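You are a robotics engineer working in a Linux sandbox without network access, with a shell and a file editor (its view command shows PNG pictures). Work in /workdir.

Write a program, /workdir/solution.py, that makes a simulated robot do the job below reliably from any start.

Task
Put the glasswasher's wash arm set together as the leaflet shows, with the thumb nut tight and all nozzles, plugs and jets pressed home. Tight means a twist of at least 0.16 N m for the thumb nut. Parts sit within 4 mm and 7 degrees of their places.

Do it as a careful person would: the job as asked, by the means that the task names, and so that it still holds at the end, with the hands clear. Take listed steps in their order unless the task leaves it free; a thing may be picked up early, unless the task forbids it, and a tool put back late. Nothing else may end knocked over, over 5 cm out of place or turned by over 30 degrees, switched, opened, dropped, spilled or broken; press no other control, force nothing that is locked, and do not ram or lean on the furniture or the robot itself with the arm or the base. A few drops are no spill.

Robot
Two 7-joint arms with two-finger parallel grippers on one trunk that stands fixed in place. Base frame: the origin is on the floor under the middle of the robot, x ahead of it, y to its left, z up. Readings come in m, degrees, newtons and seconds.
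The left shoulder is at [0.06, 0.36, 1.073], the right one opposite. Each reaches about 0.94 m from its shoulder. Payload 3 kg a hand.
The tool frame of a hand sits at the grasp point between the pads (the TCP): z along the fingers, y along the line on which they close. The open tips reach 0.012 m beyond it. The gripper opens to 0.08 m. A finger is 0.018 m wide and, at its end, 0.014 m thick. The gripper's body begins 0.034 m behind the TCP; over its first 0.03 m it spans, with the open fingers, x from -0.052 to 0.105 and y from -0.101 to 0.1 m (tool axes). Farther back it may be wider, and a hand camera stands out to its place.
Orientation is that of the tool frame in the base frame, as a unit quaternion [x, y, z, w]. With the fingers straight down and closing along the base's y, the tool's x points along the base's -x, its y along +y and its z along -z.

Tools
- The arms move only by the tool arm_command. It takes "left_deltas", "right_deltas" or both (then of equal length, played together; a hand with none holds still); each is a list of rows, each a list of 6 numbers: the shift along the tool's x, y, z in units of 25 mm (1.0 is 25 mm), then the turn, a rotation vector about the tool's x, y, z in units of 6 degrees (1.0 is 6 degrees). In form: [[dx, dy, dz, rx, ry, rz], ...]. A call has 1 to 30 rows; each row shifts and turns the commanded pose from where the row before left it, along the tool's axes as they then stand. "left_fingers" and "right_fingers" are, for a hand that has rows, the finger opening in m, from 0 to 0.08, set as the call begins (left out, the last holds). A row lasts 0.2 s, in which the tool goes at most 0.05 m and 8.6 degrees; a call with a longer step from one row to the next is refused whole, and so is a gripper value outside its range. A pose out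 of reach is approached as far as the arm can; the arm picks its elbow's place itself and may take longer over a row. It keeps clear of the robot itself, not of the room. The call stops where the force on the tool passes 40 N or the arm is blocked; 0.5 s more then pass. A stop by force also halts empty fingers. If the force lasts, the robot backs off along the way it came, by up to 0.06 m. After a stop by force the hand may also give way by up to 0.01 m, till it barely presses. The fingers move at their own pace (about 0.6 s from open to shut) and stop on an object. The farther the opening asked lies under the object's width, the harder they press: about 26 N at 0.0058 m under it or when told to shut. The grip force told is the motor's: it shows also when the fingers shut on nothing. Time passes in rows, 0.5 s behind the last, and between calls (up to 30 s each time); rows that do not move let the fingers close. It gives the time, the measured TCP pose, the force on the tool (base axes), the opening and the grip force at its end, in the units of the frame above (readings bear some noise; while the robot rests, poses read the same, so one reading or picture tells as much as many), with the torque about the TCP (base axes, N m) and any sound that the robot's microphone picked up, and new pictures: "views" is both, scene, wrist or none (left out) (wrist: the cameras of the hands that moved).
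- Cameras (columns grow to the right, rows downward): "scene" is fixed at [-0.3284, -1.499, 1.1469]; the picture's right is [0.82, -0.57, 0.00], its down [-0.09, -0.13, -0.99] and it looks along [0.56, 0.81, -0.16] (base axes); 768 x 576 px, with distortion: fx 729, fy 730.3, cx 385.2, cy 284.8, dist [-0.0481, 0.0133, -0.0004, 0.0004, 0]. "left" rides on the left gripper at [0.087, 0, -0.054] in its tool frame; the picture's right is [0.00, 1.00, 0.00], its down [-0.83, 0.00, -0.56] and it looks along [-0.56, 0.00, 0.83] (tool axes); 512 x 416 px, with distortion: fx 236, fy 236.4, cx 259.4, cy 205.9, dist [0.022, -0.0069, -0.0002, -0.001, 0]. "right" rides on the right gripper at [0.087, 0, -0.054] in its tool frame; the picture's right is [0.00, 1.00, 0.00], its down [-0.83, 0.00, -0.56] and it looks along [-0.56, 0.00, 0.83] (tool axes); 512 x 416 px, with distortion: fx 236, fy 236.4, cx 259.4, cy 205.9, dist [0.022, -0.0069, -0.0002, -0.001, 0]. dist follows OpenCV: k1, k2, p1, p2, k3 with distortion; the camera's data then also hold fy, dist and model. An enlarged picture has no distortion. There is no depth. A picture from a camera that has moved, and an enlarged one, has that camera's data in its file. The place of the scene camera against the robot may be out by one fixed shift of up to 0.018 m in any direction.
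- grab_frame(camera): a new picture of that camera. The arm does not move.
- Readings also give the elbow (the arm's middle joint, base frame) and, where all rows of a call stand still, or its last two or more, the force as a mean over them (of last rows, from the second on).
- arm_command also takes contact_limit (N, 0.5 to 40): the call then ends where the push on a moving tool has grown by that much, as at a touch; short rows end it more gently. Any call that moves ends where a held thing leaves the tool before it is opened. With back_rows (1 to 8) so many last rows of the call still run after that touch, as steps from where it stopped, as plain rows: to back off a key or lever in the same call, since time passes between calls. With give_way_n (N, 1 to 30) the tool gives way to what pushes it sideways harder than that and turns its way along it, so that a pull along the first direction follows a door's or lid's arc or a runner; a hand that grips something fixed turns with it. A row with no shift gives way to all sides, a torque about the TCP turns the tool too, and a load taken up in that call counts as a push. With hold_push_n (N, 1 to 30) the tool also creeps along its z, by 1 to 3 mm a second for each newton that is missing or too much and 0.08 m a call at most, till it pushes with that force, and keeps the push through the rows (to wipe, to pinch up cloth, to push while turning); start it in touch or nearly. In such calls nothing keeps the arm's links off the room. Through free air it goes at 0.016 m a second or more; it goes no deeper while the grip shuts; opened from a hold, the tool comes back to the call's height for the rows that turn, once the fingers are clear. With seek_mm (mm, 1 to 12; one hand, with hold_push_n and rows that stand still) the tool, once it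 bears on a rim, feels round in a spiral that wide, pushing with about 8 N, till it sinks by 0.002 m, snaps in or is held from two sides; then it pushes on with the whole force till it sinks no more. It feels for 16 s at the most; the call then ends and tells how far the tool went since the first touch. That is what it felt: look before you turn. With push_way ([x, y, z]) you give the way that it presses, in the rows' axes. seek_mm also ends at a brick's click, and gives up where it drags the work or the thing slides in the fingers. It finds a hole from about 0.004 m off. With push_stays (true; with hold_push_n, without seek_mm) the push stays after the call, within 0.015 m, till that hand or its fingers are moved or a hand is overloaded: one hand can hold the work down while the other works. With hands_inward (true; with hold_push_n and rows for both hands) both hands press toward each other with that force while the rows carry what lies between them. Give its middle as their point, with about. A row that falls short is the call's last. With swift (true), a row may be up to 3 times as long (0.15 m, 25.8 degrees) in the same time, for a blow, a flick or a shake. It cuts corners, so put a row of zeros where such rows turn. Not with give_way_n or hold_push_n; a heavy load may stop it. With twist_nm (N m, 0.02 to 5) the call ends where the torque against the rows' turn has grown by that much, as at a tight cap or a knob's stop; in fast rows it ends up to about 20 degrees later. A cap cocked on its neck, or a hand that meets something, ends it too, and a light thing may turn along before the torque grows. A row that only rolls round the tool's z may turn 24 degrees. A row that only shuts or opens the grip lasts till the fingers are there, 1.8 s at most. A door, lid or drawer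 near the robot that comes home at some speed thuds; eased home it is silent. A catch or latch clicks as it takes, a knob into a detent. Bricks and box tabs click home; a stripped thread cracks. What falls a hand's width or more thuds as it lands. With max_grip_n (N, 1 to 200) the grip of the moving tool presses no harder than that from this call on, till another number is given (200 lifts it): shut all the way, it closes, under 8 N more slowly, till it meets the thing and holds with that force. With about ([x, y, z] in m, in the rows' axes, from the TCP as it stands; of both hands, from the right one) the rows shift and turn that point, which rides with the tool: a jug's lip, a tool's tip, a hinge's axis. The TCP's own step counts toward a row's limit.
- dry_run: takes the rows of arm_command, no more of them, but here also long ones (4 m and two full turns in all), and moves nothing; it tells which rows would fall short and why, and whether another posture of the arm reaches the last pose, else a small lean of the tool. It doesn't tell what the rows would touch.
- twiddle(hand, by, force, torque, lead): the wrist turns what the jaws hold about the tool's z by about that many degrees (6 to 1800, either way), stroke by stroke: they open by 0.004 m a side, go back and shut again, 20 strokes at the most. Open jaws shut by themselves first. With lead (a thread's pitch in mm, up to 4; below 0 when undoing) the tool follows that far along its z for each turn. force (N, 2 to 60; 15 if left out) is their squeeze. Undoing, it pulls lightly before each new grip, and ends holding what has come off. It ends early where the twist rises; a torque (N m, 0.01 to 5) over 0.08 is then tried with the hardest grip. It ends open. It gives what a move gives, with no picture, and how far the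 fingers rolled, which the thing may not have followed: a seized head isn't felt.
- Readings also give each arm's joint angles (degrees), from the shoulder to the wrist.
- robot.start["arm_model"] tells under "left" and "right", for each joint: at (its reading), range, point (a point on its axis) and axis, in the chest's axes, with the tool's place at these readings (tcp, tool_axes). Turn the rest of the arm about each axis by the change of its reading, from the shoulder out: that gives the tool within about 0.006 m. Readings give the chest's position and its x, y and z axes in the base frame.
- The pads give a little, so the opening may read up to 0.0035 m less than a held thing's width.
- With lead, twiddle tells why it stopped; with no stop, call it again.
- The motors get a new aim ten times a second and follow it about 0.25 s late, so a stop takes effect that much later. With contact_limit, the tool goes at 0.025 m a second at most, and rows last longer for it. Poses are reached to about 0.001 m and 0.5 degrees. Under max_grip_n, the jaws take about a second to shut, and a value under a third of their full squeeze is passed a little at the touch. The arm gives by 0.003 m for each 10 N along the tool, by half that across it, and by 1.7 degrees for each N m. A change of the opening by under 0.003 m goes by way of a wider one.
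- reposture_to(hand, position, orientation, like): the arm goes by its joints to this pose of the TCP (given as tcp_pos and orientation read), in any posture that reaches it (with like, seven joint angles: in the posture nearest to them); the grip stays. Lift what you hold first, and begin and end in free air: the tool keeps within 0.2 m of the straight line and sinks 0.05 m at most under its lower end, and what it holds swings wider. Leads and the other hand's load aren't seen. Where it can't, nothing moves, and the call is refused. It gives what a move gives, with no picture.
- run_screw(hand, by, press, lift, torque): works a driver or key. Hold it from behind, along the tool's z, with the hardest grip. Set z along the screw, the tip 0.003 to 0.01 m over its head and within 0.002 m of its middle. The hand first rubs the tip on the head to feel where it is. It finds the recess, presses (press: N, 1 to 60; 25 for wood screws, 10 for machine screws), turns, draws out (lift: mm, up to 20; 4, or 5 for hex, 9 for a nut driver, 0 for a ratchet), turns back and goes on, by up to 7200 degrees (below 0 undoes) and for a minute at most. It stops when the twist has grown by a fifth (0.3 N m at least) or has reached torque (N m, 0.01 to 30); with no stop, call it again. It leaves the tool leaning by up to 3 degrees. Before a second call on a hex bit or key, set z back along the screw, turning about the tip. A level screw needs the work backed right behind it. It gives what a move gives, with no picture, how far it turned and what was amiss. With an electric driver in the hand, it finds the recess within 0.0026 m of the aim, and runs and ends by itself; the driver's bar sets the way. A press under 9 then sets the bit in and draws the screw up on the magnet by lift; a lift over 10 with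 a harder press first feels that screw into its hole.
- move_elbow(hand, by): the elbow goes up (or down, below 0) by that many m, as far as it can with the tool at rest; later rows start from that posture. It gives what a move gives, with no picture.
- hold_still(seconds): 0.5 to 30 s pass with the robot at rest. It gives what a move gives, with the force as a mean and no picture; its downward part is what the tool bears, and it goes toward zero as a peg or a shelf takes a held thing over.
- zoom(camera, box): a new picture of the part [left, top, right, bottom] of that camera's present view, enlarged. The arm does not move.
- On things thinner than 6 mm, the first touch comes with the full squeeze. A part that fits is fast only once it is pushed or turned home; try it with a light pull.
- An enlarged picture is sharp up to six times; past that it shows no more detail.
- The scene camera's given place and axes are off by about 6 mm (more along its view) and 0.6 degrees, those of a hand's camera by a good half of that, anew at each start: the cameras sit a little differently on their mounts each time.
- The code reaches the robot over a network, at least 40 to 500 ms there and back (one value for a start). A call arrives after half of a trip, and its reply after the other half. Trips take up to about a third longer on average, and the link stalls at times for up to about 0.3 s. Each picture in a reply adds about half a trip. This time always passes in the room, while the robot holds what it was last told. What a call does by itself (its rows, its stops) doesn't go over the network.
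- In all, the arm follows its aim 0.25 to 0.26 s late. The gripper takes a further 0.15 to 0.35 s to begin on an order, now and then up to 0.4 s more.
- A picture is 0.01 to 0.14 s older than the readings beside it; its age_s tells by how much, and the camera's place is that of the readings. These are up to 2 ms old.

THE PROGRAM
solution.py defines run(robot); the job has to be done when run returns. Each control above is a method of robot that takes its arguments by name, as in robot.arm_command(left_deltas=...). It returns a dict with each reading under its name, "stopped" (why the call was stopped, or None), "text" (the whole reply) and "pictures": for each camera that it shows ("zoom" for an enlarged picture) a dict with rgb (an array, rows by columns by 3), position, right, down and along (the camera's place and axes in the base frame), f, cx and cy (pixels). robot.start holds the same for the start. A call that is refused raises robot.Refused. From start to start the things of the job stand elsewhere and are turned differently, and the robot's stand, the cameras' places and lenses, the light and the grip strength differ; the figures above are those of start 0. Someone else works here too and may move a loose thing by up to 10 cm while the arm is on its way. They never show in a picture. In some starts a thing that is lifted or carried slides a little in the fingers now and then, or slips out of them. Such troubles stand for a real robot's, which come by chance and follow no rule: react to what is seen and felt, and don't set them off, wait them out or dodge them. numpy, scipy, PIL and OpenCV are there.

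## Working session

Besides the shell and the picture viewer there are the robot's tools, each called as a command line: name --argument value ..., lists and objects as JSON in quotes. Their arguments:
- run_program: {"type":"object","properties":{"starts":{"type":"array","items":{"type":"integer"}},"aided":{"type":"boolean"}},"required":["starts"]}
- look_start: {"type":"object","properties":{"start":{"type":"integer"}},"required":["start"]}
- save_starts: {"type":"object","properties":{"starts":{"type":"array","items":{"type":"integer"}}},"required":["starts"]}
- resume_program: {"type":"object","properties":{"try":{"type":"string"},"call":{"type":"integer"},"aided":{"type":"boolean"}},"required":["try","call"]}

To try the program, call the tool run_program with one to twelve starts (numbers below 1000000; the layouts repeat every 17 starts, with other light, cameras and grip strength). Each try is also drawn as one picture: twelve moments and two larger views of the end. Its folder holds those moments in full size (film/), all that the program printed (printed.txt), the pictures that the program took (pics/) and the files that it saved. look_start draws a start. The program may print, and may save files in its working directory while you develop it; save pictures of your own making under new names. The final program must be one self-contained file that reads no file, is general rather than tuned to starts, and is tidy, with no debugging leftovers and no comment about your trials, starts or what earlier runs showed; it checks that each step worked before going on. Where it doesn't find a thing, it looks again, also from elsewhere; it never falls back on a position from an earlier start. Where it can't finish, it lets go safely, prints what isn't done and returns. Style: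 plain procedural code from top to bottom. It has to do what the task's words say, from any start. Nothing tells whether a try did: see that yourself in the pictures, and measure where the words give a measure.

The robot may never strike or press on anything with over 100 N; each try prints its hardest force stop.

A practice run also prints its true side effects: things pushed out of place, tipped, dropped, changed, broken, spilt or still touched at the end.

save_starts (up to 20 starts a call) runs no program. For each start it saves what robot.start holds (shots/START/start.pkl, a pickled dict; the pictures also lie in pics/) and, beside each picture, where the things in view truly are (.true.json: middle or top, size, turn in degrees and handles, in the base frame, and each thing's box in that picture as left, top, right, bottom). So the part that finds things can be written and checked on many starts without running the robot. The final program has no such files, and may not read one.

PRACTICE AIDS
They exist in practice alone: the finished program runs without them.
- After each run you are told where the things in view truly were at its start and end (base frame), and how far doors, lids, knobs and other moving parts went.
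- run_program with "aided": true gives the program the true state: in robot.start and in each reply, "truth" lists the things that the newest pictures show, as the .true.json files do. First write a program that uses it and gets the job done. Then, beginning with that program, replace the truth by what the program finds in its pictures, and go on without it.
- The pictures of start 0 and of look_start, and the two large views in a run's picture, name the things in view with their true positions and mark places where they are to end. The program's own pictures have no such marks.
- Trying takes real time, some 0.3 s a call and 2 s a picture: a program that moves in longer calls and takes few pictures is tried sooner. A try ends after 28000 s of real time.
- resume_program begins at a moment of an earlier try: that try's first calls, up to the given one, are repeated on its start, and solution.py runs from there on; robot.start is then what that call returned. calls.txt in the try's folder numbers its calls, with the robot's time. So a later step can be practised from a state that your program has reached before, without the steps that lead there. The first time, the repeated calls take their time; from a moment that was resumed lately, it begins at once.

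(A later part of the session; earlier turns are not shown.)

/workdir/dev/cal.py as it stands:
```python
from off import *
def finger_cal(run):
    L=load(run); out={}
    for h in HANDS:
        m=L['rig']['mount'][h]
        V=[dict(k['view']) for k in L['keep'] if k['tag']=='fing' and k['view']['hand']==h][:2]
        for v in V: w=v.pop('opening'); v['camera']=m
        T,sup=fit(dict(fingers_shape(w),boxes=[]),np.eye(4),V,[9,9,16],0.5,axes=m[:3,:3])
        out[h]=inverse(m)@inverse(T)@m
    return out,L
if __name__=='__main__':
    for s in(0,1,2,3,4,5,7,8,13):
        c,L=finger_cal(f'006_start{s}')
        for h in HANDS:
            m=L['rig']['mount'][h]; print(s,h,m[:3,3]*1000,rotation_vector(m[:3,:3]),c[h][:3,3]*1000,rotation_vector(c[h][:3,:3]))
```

```bash
cd /workdir; cat src/85_mount.py; cat dev/devlog.py dev/mk.sh dev/lg.sh
```

```text
# ---------------------------------------------------------------- fitting the parts

def tool_for(thing, place, lift=0.0):
    """The tool pose that holds the load this far above a place."""
    return shifted(place, lift * UP) @ inverse(thing["in hand"])


def held_place(hand):
    return tcp(hand) @ load_of(hand)["in hand"]


def seat_error(thing, view):
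    """How far (up) a mounted part sits from its seat, or None if it is not to be seen there."""
    kind = thing["kind"]
    tilt = (2, 2, 6) if kind in ARMS else (2, 2, 0)
    place, support = fit(SHAPES[kind], shifted(thing["place"], 2 * MM * UP), [view], (0.5, 0.5, 5), tilt,
                         thing["place"][:3, :3], others_near(thing, view))
    return (place - thing["place"])[2, 3] if support > 0.35 else None


def over_spindle(hand, seat):
    """Brings the hand's load just above the spindle's tip. Returns its seat as the camera then sees it."""
    thing, hub = load_of(hand), things_of("hub")[0]
    clear = bench["table"] + SPINDLE_TOP - seat[2, 3]
    bare = thing["kind"] in ("ring", "nut")
    travel(hand, tool_for(thing, seat, clear + 0.03))
    for leeway, lifts in ((6, (16, 12, 8, 4)), (1.5, (4,))):
        spindle = apply(hub["place"], [0.07 * UP, SPINDLE_TOP * UP] if bare else circle(0.05, 0.012))
        view = look_with_load(hand, spindle)
        place, support = fit(SHAPES["hub"], hub["place"], [view], (leeway, leeway, 0), 0, blockers=others_near(hub, view))
        if support < 0.35 or distance(place, hub["place"]) > 3 * MM:
            hub["measured"] = False
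            raise Trouble("the hub is not where it was")
        if bare:
            seat = pose([*place[:2, 3], seat[2, 3]], seat[:3, :3])
        ease_down(hand, tool_for(thing, seat, clear), lifts)
    return seat


def slide_on(hand, base, seat):
    """Slides the strainer, a ring or an arm down the spindle."""
    thing = load_of(hand)
    kind = thing["kind"]
    aim = over_spindle(hand, seat)
    lift = release_lift(thing, seat)
    for limit in (5, 8, 8):
        move(hand, tool_for(thing, aim, lift - 1 * MM * (lift == 0)), pace=4 * MM, rest=1, contact_limit=limit)
        check_hold(hand)
        if held_place(hand)[2, 3] < seat[2, 3] + lift + 2.5 * MM:
            break
    else:
        move(hand, tool_for(thing, aim, 0.07), pace=0.01)
        raise Trouble(f"the {kind} caught on the spindle")
    let_go(hand, 0.07)
    thing.update(on=base, place=seat)
    error = seat_error(thing, look(hand, outline_points(kind, seat)))
    if error is None or error > 3 * MM:
        print(f"The {kind} may not be seated.")


def start_nut(hand, base, seat):
    """Sets the thumb nut on the spindle and turns it until its thread has caught."""
    nut = load_of(hand)
    aim = over_spindle(hand, seat)
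    tip = bench["table"] + SPINDLE_TOP
    move(hand, tool_for(nut, aim, 4 * MM), pace=1.5 * MM, rest=1, contact_limit=3)
    axis = [float(v) for v in nut["in hand"][:3, 3]]
    call("arm_command", **{hand + "_deltas": [[0, 0, 0, 0, 0, NUT_START_TURN / 90]] * 15}, hold_push_n=4, about=axis)
    rig["aim"][hand] = tcp(hand)
    check_hold(hand)
    if held_place(hand)[2, 3] > tip - 3 * MM:
        move(hand, shifted(tcp(hand), 0.03 * UP), pace=5 * MM, contact_limit=8)
        raise Trouble("the thumb nut did not find the spindle")
    nut.update(on=base, place=pose([*seat[:2, 3], held_place(hand)[2, 3]]), seat=seat)
    let_go(hand, 0.03)


def tighten_nut():
    """Runs the thumb nut down until it is tight."""
    nut, hub = mounted("nut")[0], things_of("hub")[0]
    axis = hub["place"][:3, 3]
    hand = min(HANDS, key=lambda hand: np.linalg.norm(shoulder(hand) - axis))
    tool = pinch(axis, hand_rotation(bearing(axis - shoulder(hand)) - 45 * SIDE[hand]), nut["place"][2, 3] + 7 * MM)
    set_fingers(hand, 0.048)
    travel(hand, shifted(tool, 0.04 * UP))
    ease_down(hand, tool, (30, 20, 10, 0))
    for _ in range(6):
        stopped = call("twiddle", hand=hand, by=1500, force=20, torque=0.25, lead=1.25)["stopped"]
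        if stopped:
            break
    rig["aim"][hand] = tcp(hand)
    let_go(hand, 0.07)
    put_at(nut, pose(axis + STACK[-1][1] * MM * UP))
    error = seat_error(nut, look(hand, outline_points("nut", nut["place"])))
    if "twist" not in str(stopped) or error is None or error > 3 * MM:
        raise Trouble("the thumb nut is not tight")
    hub["measured"] = False


def peg_over_hole(hand, arm, hole, spin, tilt):
    """Looks at the held peg and the hole. Returns the arm's pose, and the peg's foot and the camera in the hole's frame."""
    peg = load_of(hand)
    view = look_with_load(hand, [apply(arm["place"], hole)], 0.022)
    place, support = follow_arm(arm, [view], spin, tilt)
    if support < 0.4:
        raise Trouble(f"the {arm['kind']} is not where it was")
    note_spin(arm, place)
    foot, eye = apply(inverse(place), [(view["tool"] @ peg["in hand"])[:3, 3], view["camera"][:3, 3]]) - hole
    return place, foot, eye


def insert(hand, arm, seat):
    """Sets a peg into its hole and presses it home."""
    peg = load_of(hand)
    kind, stem = peg["kind"], stem_of(peg["kind"])
    on_arm = inverse(arm["place"]) @ seat
    hole = on_arm[:3, 3] + stem * UP
    sideways = angle_between(peg["in hand"][:3, 2], -UP) > 40
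    travel(hand, tool_for(peg, seat, stem + 0.035))
    place = track_arm(hand, arm, apply(arm["place"], hole))
    correction = np.zeros(3)
    for _ in range(6):
        ease_down(hand, tool_for(peg, place @ on_arm @ pose(correction), stem), (16, 12, 8, 4))
        place, _, _ = peg_over_hole(hand, arm, hole, 2, 1.5)
        aim = place @ on_arm @ pose(correction)
        ease_down(hand, tool_for(peg, aim, stem), (2.5,))
        move(hand, tool_for(peg, aim, -8 * MM), pace=1.5 * MM, contact_limit=3)
        _, foot, eye = peg_over_hole(hand, arm, hole, 3, 4)
        entered = foot[2] < -3.5 * MM
        miss = foot + (eye - foot) * np.clip(-foot[2] / (eye - foot)[2], -0.04, 0.04) * (not entered)
        if entered and sideways:
            break
        if (entered or np.linalg.norm(miss[:2]) < 0.8 * MM) and any(push_down(hand, newtons) for newtons in (12, 17)):
            peg["snapped"] = True
            move(hand, tool_for(peg, aim, -1 * MM), pace=3 * MM, contact_limit=6)
            break
        move(hand, tool_for(peg, aim, stem + 0.008), pace=5 * MM)
        correction -= np.clip(miss, -2 * MM, 2 * MM) @ on_arm[:3, :3] * [1, 1, 0]
    else:
        raise Trouble(f"the {kind} did not go into its hole")
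    let_go(hand, 0.05)
    peg.update(on=arm, place=arm["place"] @ on_arm)


def press_home(peg):
    """Presses a peg that stands in its hole home with the tips of the shut fingers."""
    def planner():
        crown, points = apply(peg["place"], (bounds(peg["kind"])[1, 2] + 3.5 * MM) * UP), obstacles(but=peg)
        tools = [pinch(crown, hand_rotation(yaw), crown[2]) for yaw in YAWS]
        return min(((*easiest(hand, tools, 0.0, points), hand) for hand in HANDS), key=first)

    (cost, tool, hand), spin = best_spin(planner)
    if spin:
        spin_arms(spin)
        cost, tool, hand = planner()
    if not np.isfinite(cost):
        raise Trouble(f"a {peg['kind']} is out of reach")
    set_fingers(hand, 0.0)
    travel(hand, shifted(tool, 0.045 * UP))
    before = peg["place"]
    track_arm(hand, peg["on"], peg["place"][:3, 3])
    tool = peg["place"] @ inverse(before) @ tool
    ease_down(hand, tool, (12, 6))
    move(hand, shifted(tool, -0.014 * UP), pace=2 * MM, contact_limit=3)
    peg["snapped"] = any(push_down(hand, newtons) for newtons in (12, 17))
    move(hand, shifted(tool, 0.05 * UP), pace=0.012)


def next_part(kind):
    """The loose part to take next: those that stand upright and near the hub come first."""
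    if not loose(kind):
        raise Trouble(f"no loose {kind} is to be seen")
    hub = things_of("hub")[0]
    return min(loose(kind), key=lambda thing: distance(thing["place"], hub["place"]) + (attitude(thing["place"]) != "upright"))


def fetch(thing):
    """One move toward having this thing in hand: turning the arms out of the way, a closer look or taking it up."""
    if thing["kind"] in ARMS and abs(roll_of(thing["place"])) > 55 and not thing.get("inspected"):
        return inspect_side(thing)
    for direct in (True, False):
        (cost, hand, tool), spin = best_spin(lambda: best_grasp(thing, direct))
        if cost < (16 if direct else np.inf):
            return spin_arms(spin) if spin else take(hand, thing, tool)
    raise Trouble(f"the {thing['kind']} cannot be gripped where it is")


def add_part(kind):
    """Gets the next part of this kind and fits it. One that cannot be fitted as it is held is laid down afresh."""
    for _ in range(14):
        hand = next((hand for hand in HANDS if load_of(hand)), None)
        if not any(hub.get("measured") for hub in things_of("hub")):
            measure_hub()
        elif hand is None:
            fetch(next_part(kind))
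        elif load_of(hand)["kind"] != kind:
            put_down(hand)
        else:
            (cost, base, seat), spin = best_spin(lambda: best_seat(hand, load_of(hand), obstacles()))
            if not np.isfinite(cost):
                put_down(hand)
            elif spin:
                spin_arms(spin)
            else:
                return (insert if kind in PEGS else start_nut if kind == "nut" else slide_on)(hand, base, seat)
    raise Trouble(f"the {kind} could not be brought to its place")


def persist(step, *arguments):
    """Does a step. After a trouble it looks the bench over and has another go."""
    for attempt in range(6):
        try:
            if attempt:
                survey()
            return step(*arguments)
        except (Trouble, rig["robot"].Refused) as trouble:
            print(f"Trouble: {trouble}.")
    raise Trouble("too many attempts have failed")


def assemble():
    for kind, _ in STACK:
        persist(add_part, kind)
    persist(tighten_nut)
    for kind in PEGS:
        for _ in range(COUNTS[kind]):
            persist(add_part, kind)
            for peg in mounted(kind):
                if not peg.get("snapped"):
                    persist(press_home, peg)


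def run(robot):
    rig.update(robot=robot, reading=robot.start, correction={}, lens={}, mount={}, white={})
    call("hold_still", seconds=0.5)
    rig["aim"] = {hand: tcp(hand) for hand in HANDS}
    try:
        get_ready()
        assemble()
        print("The wash arm set is together.")
    except Trouble as trouble:
        print(f"Not done: {trouble}.")
    for hand in HANDS:
        park(hand)
# ---- dev logging
import pickle as _pk, time as _tm, sys as _sy, traceback as _tb
_LOG=open('log.txt','w'); _REC=open('rec.pkl','wb'); _N=[0]; _V=[0]; _DEPTH=[0]; _TRUTH=[None]
def _fmt(x):
    if isinstance(x,dict) and 'kind' in x: return f"<{x['kind']} {np.round(x['place'][:3,3]*1000,1).tolist()}>"
    if isinstance(x,np.ndarray) and x.shape==(4,4): return f"P{np.round(x[:3,3]*1000,1).tolist()}z{np.round(x[:3,2],3).tolist()}y{bearing(x[:3,0]):.1f}"
    if isinstance(x,np.ndarray): return str(np.round(x,4).tolist()) if x.size<10 else f'arr{x.shape}'
    if isinstance(x,(float,np.floating)): return str(round(float(x),4))
    if isinstance(x,dict): return f"v{x.get('id','?')}"
    if isinstance(x,(list,tuple)): return '('+', '.join(map(_fmt,x[:6]))+')'
    return str(x)
def dbg(*a): print(' '*_DEPTH[0]+' '.join(map(_fmt,a)),file=_LOG,flush=True)
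def _rec(**k): _pk.dump(dict(k,n=_N[0]),_REC); _REC.flush()
_call=call
def call(control,**a):
    try: r=_call(control,**a)
    except Exception as e:
        dbg('REFUSED',control,e); raise
    _N[0]+=1
    if r.get('truth'): _TRUTH[0]=r['truth']
    if control in('zoom','grab_frame'): return r
    extra=[l for l in r['text'].split('\n') if not l.startswith(('left_','right_','chest','time_s','left joints','right joints'))]
    hs=[h for h in HANDS if h+'_deltas' in a or a.get('hand')==h] or HANDS
    o=' '.join(f"{k.replace('left_','').replace('right_','').replace('deltas','n')}={len(v) if k.endswith('deltas') else _fmt(v)}" for k,v in a.items())
    s=f"#{_N[0]} t={r.get('time_s')} {control.replace('arm_command','')} {o} "
    if control!='dry_run':
      for h in hs: s+=f"| {h[0]} p{np.round(np.array(r[h+'_tcp_pos'])*1000,1).tolist()} F{r[h+'_ft_force']} T{r[h+'_torque']} w{r[h+'_grip_width']*1000:.1f} g{r[h+'_finger_force']} q{[round(x) for x in r[h+'_joint angles']]}"
    dbg(s, r.get('stopped') or '', *extra)
    return r
def _keep_view(v):
    if 'id' not in v:
        _V[0]+=1; v['id']=_V[0]
        meta={k:x for k,x in v.items() if k not in('rgb','smooth','edges','hsv')}
        _rec(what='view',view=meta,truth=_TRUTH[0],jpg=cv2.imencode('.jpg',np.clip(v['rgb'],0,255).astype('u1'),[1,96,cv2.IMWRITE_JPEG_SAMPLING_FACTOR,cv2.IMWRITE_JPEG_SAMPLING_FACTOR_444])[1])
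    return v
def _wrap_view(f):
    def g(*a,**k): return _keep_view(f(*a,**k))
    return g
look=_wrap_view(look); look_over=_wrap_view(look_over); look_wide=_wrap_view(look_wide)
_fit=fit
def fit(shape,place,views,shift,tilt,axes=np.eye(3),blockers=()):
    p,s=_fit(shape,place,views,shift,tilt,axes,blockers)
    kind=next((k for k in SHAPES if SHAPES[k] is shape),'other'); who=_sy._getframe(1).f_code.co_name
    if who.startswith('<'): who=_sy._getframe(2).f_code.co_name
    ids=[v.get('id') for v in views]
    _rec(what='fit',kind=kind,who=who,start=place,place=p,support=s,ids=ids,shift=shift,tilt=tilt,axes=axes,blockers=[(next((k for k in SHAPES if SHAPES[k] is b),None),q) for b,q in blockers])
    if not _QUIET[0]:
        t=''
        if _TRUTH[0] and kind!='other':
            m=middle_of(dict(kind=kind,place=p)); c=[x for x in _TRUTH[0] if _NAMES.get(x['name'])==kind and 'centre' in x]
            if c:
                e=min((m-x['centre'] for x in c),key=np.linalg.norm)*1000
                t=f"err{np.round(e,1).tolist()}" if np.linalg.norm(e)<30 else 'err?'
        dbg(f"fit {who} {kind} v{ids} s={s:.2f} d{np.round((p-place)[:3,3]*1000,1).tolist()} r{np.round(rotation_vector(p[:3,:3]@place[:3,:3].T),1).tolist()} {t}")
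    return p,s
_NAMES={'spindle hub':'hub','intake strainer':'strainer','bearing ring':'ring','wash arm':'wash arm','rinse arm':'rinse arm','thumb nut':'nut','wash nozzle':'nozzle','flushing plug':'plug','rinse jet':'jet'}
_QUIET=[0]
def _state(tag): _rec(what='state',tag=tag,bench={k:v for k,v in bench.items()},rig={k:v for k,v in rig.items() if k not in('robot','reading','lens')},reading={k:v for k,v in rig['reading'].items() if k!='pictures'})
def _trace(name,quiet=False,state=False):
    f=globals()[name]
    def g(*a,**k):
        if state: _state(name)
        if not quiet: dbg('>',name,*a)
        _DEPTH[0]+=1; _QUIET[0]+=quiet; t=_tm.process_time()
        try: r=f(*a,**k)
        except Trouble as e:
            if not hasattr(e,'seen'): e.seen=1; dbg('!! TROUBLE',name,e)
            raise
        finally: _DEPTH[0]-=1; _QUIET[0]-=quiet
        if r is not None or quiet: dbg('<',name,r if name not in('views_from_above',) else '',f'{_tm.process_time()-t:.1f}s')
        if name=='recognise':
            for th in bench['things']: dbg('  ',th,th['place'][:3,2],'on' if th.get('on') else '')
        return r
    globals()[name]=g
for _n in 'calibrate survey feel_table measure_hub examine inspect_side take put_down spin_arms slide_on start_nut tighten_nut insert press_home peg_over_hole push_down seat_error add_part check_all reseat topple'.split():
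    if _n in globals(): _trace(_n,state=_n in('add_part','put_down','insert','take','press_home','examine'))
for _n in 'recognise best_spin best_resting_place'.split(): _trace(_n,quiet=True,state=True)
_run=run
def run(robot):
    try: _run(robot)
    except BaseException:
        dbg(_tb.format_exc()); raise
    finally:
        _state('end'); dbg('calls',_N[0],'views',_V[0],'cpu',_tm.process_time())
#!/bin/bash
cd /workdir; cat src/*.py $( [ -n "$1" ] && echo dev/devlog.py ) $( [ -n "$1" ] && [ "$1" != log ] && echo dev/$1.py ) > solution.py; python3 -m py_compile solution.py && wc -l solution.py
#!/bin/bash
# lg.sh RUN START [from-call to-call] -> compact log
f=/workdir/runs/$1_start$2/log.txt
awk -v a=${3:-0} -v b=${4:-99999} '{ if (match($0,/#[0-9]+ t=/)) n=substr($0,RSTART+1,RLENGTH-4)+0; if (n>=a && n<=b) print }' $f | sed -E "s/ q\[[^]]*\]//g; s/ T\[[^]]*\]//g; s/, /,/g; s/ t=[0-9.]+//; s/contact_limit/cl/; s/stopped in row ([0-9]+).*as much as was asked.*/TOUCH\1/; s/ g[0-9.]+ / /; s/fit see_in_hand/ih/; s/fit follow_arm/fa/; s/push_way=[^ ]*//" | cut -c1-${W:-190}
```

```bash
cd /workdir; cp -r src dev/src_run010; tail -2 runs/010_start0/log.txt | cut -c1-200; tail -1 runs/010_start6/log.txt; grep -n "hold_push" runs/010_start0/log.txt | sed -E "s/ q\[[^]]*\]//g; s/ T\[[^]]*\]//g; s/push_way=\([^)]*\)//" | cut -c1-150 | sed -n 1,24p; grep -c . runs/010_start0/log.txt; grep "TROUBLE" runs/010_start*/log.txt | cut -c1-140; cat dev/rec.py dev/p1.py dev/p2.py dev/f1.py; free -m; nproc
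```

```text
#1442 t=2536.3  n=18 | r p[330.9, -472.0, 1073.6] F[0.7, -0.3, 0.6] T[0.02, -0.02, 0.01] w21.8 g0.1 q[-15, -49, -7, 160, -6, 69, -17] 
calls 1442 views 308 cpu 362.3884
calls 603 views 116 cpu 560.087
495:  #361 t=739.9  n=15 hold_push_n=4 about=(0.0004, 0.0001, 0.0266) | l p[660.6, -53.2, 854.9] F[-3.7, -2.6, 1.9] w32.5 g26.4 
572:   #409 t=961.5  n=9 hold_push_n=12  | r p[684.5, -87.9, 812.7] F[-0.8, -0.3, 12.7] w14.2 g26.3  heard: snap
632:   #442 t=1014.8  n=9 hold_push_n=12  | r p[640.2, -19.2, 812.3] F[0.9, -1.9, 12.5] w13.8 g26.5  heard: snap
677:   #466 t=1056.2  n=9 hold_push_n=12  | r p[697.9, -113.7, 813.0] F[-0.2, 0.2, 12.9] w13.8 g26.0  heard: snap
739:   #499 t=1109.5  n=9 hold_push_n=12  | r p[628.8, 7.9, 808.7] F[0.2, -0.7, 10.4] w14.0 g26.0  heard: snap
784:   #523 t=1152.3  n=9 hold_push_n=12  | r p[710.8, -140.5, 808.4] F[-2.0, 0.0, 11.2] w13.7 g26.2  heard: snap
891:   #583 t=1243.7  n=9 hold_push_n=12  | r p[615.1, 33.1, 807.2] F[1.3, 0.0, 11.8] w13.8 g26.5  heard: snap
981:   #634 t=1320.3  n=9 hold_push_n=12  | r p[729.0, -163.7, 807.9] F[0.9, -1.9, 10.5] w20.5 g25.8  heard: snap
1027:   #659 t=1367.5  n=9 hold_push_n=12  | l p[597.7, 57.8, 809.7] F[0.3, -0.6, 6.2] w20.7 g26.0 
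1030:   #660 t=1370.2  n=9 hold_push_n=17  | l p[598.7, 58.9, 805.9] F[-1.5, 3.9, 17.5] w20.5 g26.4  heard: snap
1493:   #945 t=1787.3  n=9 hold_push_n=12  | r p[608.1, -80.4, 825.1] F[-3.2, -0.9, 7.7] w11.3 g25.6  heard: snap
1614:   #1014 t=1888.8  n=9 hold_push_n=12  | r p[715.2, -27.4, 824.8] F[-3.0, -1.0, 11.8] w11.4 g25.8  heard: snap
2011:   #1256 t=2249.9  n=9 hold_push_n=12  | r p[560.2, -89.0, 818.3] F[-2.6, -1.3, 10.4] w11.1 g25.9  heard: snap
2306:   #1438 t=2526.0  n=9 hold_push_n=12  | r p[763.2, -17.2, 822.8] F[-1.3, -0.1, 9.3] w11.3 g26.1  heard: snap
2312
runs/010_start0/log.txt:  !! TROUBLE slide_on the ring caught on the spindle
runs/010_start0/log.txt:  !! TROUBLE slide_on the wash arm caught on the spindle
runs/010_start0/log.txt:  !! TROUBLE slide_on the hub is not where it was
runs/010_start0/log.txt:  !! TROUBLE take the rinse arm has slipped out of the fingers
runs/010_start0/log.txt:  !! TROUBLE insert the jet did not go into its hole
runs/010_start0/log.txt:  !! TROUBLE insert the jet did not go into its hole
runs/010_start0/log.txt:  !! TROUBLE insert the jet did not go into its hole
runs/010_start0/log.txt:  !! TROUBLE insert the jet did not go into its hole
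runs/010_start0/log.txt:  !! TROUBLE insert the jet did not go into its hole
runs/010_start0/log.txt:  !! TROUBLE insert the jet did not go into its hole
runs/010_start0/log.txt:  !! TROUBLE insert the jet did not go into its hole
runs/010_start6/log.txt:  !! TROUBLE slide_on the ring caught on the spindle
runs/010_start6/log.txt:  !! TROUBLE slide_on the ring caught on the spindle
runs/010_start6/log.txt:  !! TROUBLE slide_on the wash arm caught on the spindle
runs/010_start6/log.txt:  !! TROUBLE slide_on the hub is not where it was
runs/010_start6/log.txt:  !! TROUBLE slide_on the wash arm caught on the spindle
runs/010_start6/log.txt:  !! TROUBLE slide_on the wash arm caught on the spindle
runs/010_start6/log.txt:  !! TROUBLE slide_on the wash arm caught on the spindle
runs/010_start6/log.txt:  !! TROUBLE slide_on the wash arm caught on the spindle
from off import *
class Rec:
    def __init__(s,run,start):
        s.views={}; s.fits=[]; s.states=[]; s.truth={}
        with open(f'/workdir/runs/{run}_start{start}/rec.pkl','rb') as f:
            while True:
                try: r=pickle.load(f)
                except Exception: break
                if r['what']=='view': s.views[r['view']['id']]=r
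                elif r['what']=='fit': s.fits.append(r)
                else: s.states.append(r)
    def view(s,i):
        r=s.views[i]; return dict(r['view'],rgb=cv2.imdecode(r['jpg'],1))
    def state(s,n,tag=None):
        st=[x for x in s.states if x['n']<=n and tag in(None,x['tag'])][-1]
        st=pickle.loads(pickle.dumps(st)); bench.clear(); bench.update(st['bench']); rig.update(st['rig']); rig['reading']=st['reading']; return st
    def fits_of(s,i): return [f for f in s.fits if f['ids'] and f['ids'][-1]==i or (len(f['ids'])>1 and i in f['ids'])]
    def pic(s,i,scale=1,last=True,plain=False):
        v=s.view(i); F=[f for f in s.fits_of(i) if f['kind']!='other']
        if last: F=list({f['kind']:f for f in F}.values())
        return draw(v,[] if plain else [(SHAPES[f['kind']],f['place']) for f in F],scale=scale*512/v['rgb'].shape[1],text=f"v{i} #{s.views[i]['n']} "+' '.join(f"{f['kind']} {f['support']:.2f}" for f in F))
if __name__=='__main__':
    # rec.py RUN START ids cols scale [plain]
    R=Rec(sys.argv[1],sys.argv[2]); ids=[]
    for p in sys.argv[3].split(','):
        a,*b=map(int,p.split('-')); ids+=range(a,(b or [a])[0]+1)
    show([R.pic(i,float(sys.argv[5]) if len(sys.argv)>5 else 1,plain=len(sys.argv)>6) for i in ids],int(sys.argv[4]) if len(sys.argv)>4 else 3)
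from f1 import *
for s in map(int,sys.argv[1:]):
    V=setup(s); rig['reading']={'chest position':[0,0,1.073]}
    t0=time.time(); recognise(V); print('== start',s,f'{time.time()-t0:.1f}s',missing_parts())
    pickle.dump((bench,{k:v for k,v in rig.items() if k!='lens'}),open(f'/workdir/dev/bench{s}.pkl','wb'))
from off import *
def desc(tool):
    z=tool[:3,2]; return f"yaw{heading('left',tool):.0f} lean{angle_between(z,-UP):.0f}"
for s in map(int,sys.argv[1:]):
    b,r=pickle.load(open(f'/workdir/dev/bench{s}.pkl','rb')); bench.clear(); bench.update(b); rig.update(r)
    rig['aim']={h:pose([.33,.47*SIDE[h],1.07],hand_rotation()) for h in HANDS}
    def sethand(h,p,w):
        rig['aim'][h]=p; rig['reading'].update({h+'_tcp_pos':p[:3,3],h+'_orientation':Rotation.from_matrix(p[:3,:3]).as_quat(),h+'_grip_width':w})
    for h in HANDS: sethand(h,rig['aim'][h],.08)
    print('== start',s,things_of('hub')[0]['place'][:3,3])
    for kind in [k for k,_ in STACK]+[k for k in PEGS for _ in range(COUNTS[k])]:
        thing=next_part(kind); o=f'{kind:9s}'
        for rnd in range(5):
            t0=time.time()
            for direct in (True,False):
                (cost,hand,tool),spin=best_spin(lambda:best_grasp(thing,direct))
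                if cost<(16 if direct else np.inf): break
            o+=f" | {attitude(thing['place'])[:3]} {'D' if direct else 'I'} {cost:.1f} {hand} spin{spin} {desc(tool) if tool is not None else ''} {time.time()-t0:.1f}s"
            if tool is None: o+=' FAIL'; break
            if spin: w=mounted('wash arm')[0]; put_at(w,w['place']@pose(rotation=turn(UP,spin)))
            thing.update({'held':hand,'in hand':inverse(tool)@thing['place']}); sethand(hand,shifted(tool,.035*UP),width_of(kind))
            t0=time.time(); (cost,base,seat),spin=best_spin(lambda:best_seat(hand,thing,obstacles()))
            if np.isfinite(cost):
                if spin: w=mounted('wash arm')[0]; put_at(w,w['place']@pose(rotation=turn(UP,spin))); cost,base,seat=best_seat(hand,thing,obstacles())
                t1=time.time(); way=route(hand,tool_for(thing,seat,.05))
                o+=f" -> {cost:.1f} spin{spin} {desc(tool_for(thing,seat))} {t1-t0:.1f}s route {time.time()-t1:.1f}s"+(f" yaw{bearing(seat[:3,0]):.0f}" if kind in ARMS else '')
                thing.update(held=None,on=base,place=seat); break
            tool,place=best_resting_place(hand,thing); o+=f" -> down {desc(tool)} {place[:3,3].round(2)} {time.time()-t0:.1f}s"
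            thing.update(held=None,place=place)
        print(o,flush=True)
from cal import *
import json
NAMES={'spindle hub':'hub','intake strainer':'strainer','bearing ring':'ring','wash arm':'wash arm','rinse arm':'rinse arm','thumb nut':'nut','wash nozzle':'nozzle','flushing plug':'plug','rinse jet':'jet'}
def truth(s): return json.load(open(f'/workdir/shots/{s%17}/pics/000_scene.true.json'))['things']
def setup(s):
    cor,L=finger_cal(f'006_start{s}'); rig.update(L['rig']); rig['white']={}; V=[]; trays={}
    for k in L['keep']:
        v=dict(k['view'],camera=k['view']['given']@cor[k['view']['hand']]); h=v['hand']
        if k['tag']=='wide':
            a=smooth(v).reshape(-1,3); a=a[(a.max(1)<250)&(a.min(1)>60)&(a.min(1)>.7*a.max(1))]; rig['white'][h]=np.median(a.mean(1,keepdims=True)/a,axis=0).astype('f4')
        if k['tag'] in('top','side'): V.append(v)
        if k['tag']=='top':
            n,lab,st,_=cv2.connectedComponentsWithStats(cv2.morphologyEx(coloured(v,'tray').astype('u1'),cv2.MORPH_CLOSE,np.ones((25,25)))); i=1+st[1:,4].argmax()
            P=at_height(v,np.argwhere(lab==i)[:,::-1],.751); c,sz,a=cv2.minAreaRect((P[:,:2]*1000).astype('f4')); trays[h]=pose([c[0]/1000,c[1]/1000,.74])
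    bench['things']=[]; furnish(trays); return V
if __name__=='__main__':
  for s in map(int,sys.argv[1:]):
    V=setup(s); T=truth(s); print('== start',s)
    for kind,n in COUNTS.items():
        t0=time.time(); R=sorted((find_small if kind in PEGS else find_large)(kind,V,bench['things']),key=lambda e:-e[0]); o=''
        for i,(sure,pl) in enumerate(R[:n+2]):
            th=dict(kind=kind,place=pl); m=middle_of(th)
            if i<n: bench['things'].append(th)
            c=[t for t in T if NAMES[t['name']]==kind]; t=min(c,key=lambda t:np.linalg.norm(t['centre']-m)); e=np.linalg.norm(t['centre']-m)*1000
            tilt=np.degrees(np.arccos(pl[2,2].clip(-1,1)))
            o+=f" {'|' if i==n else ''}{sure:.2f}/{e:.0f}"+(f"[{tilt:.0f}:{t['tilt'] if e<20 else '?'}]" if tilt>2 or (e<20 and t['tilt']>2) else '')
        print(f'{kind:10s}{time.time()-t0:4.1f}s',o)
               total        used        free      shared  buff/cache   available
Mem:            3987         257        3829          13          48        3729
Swap:              0           0           0
2
```

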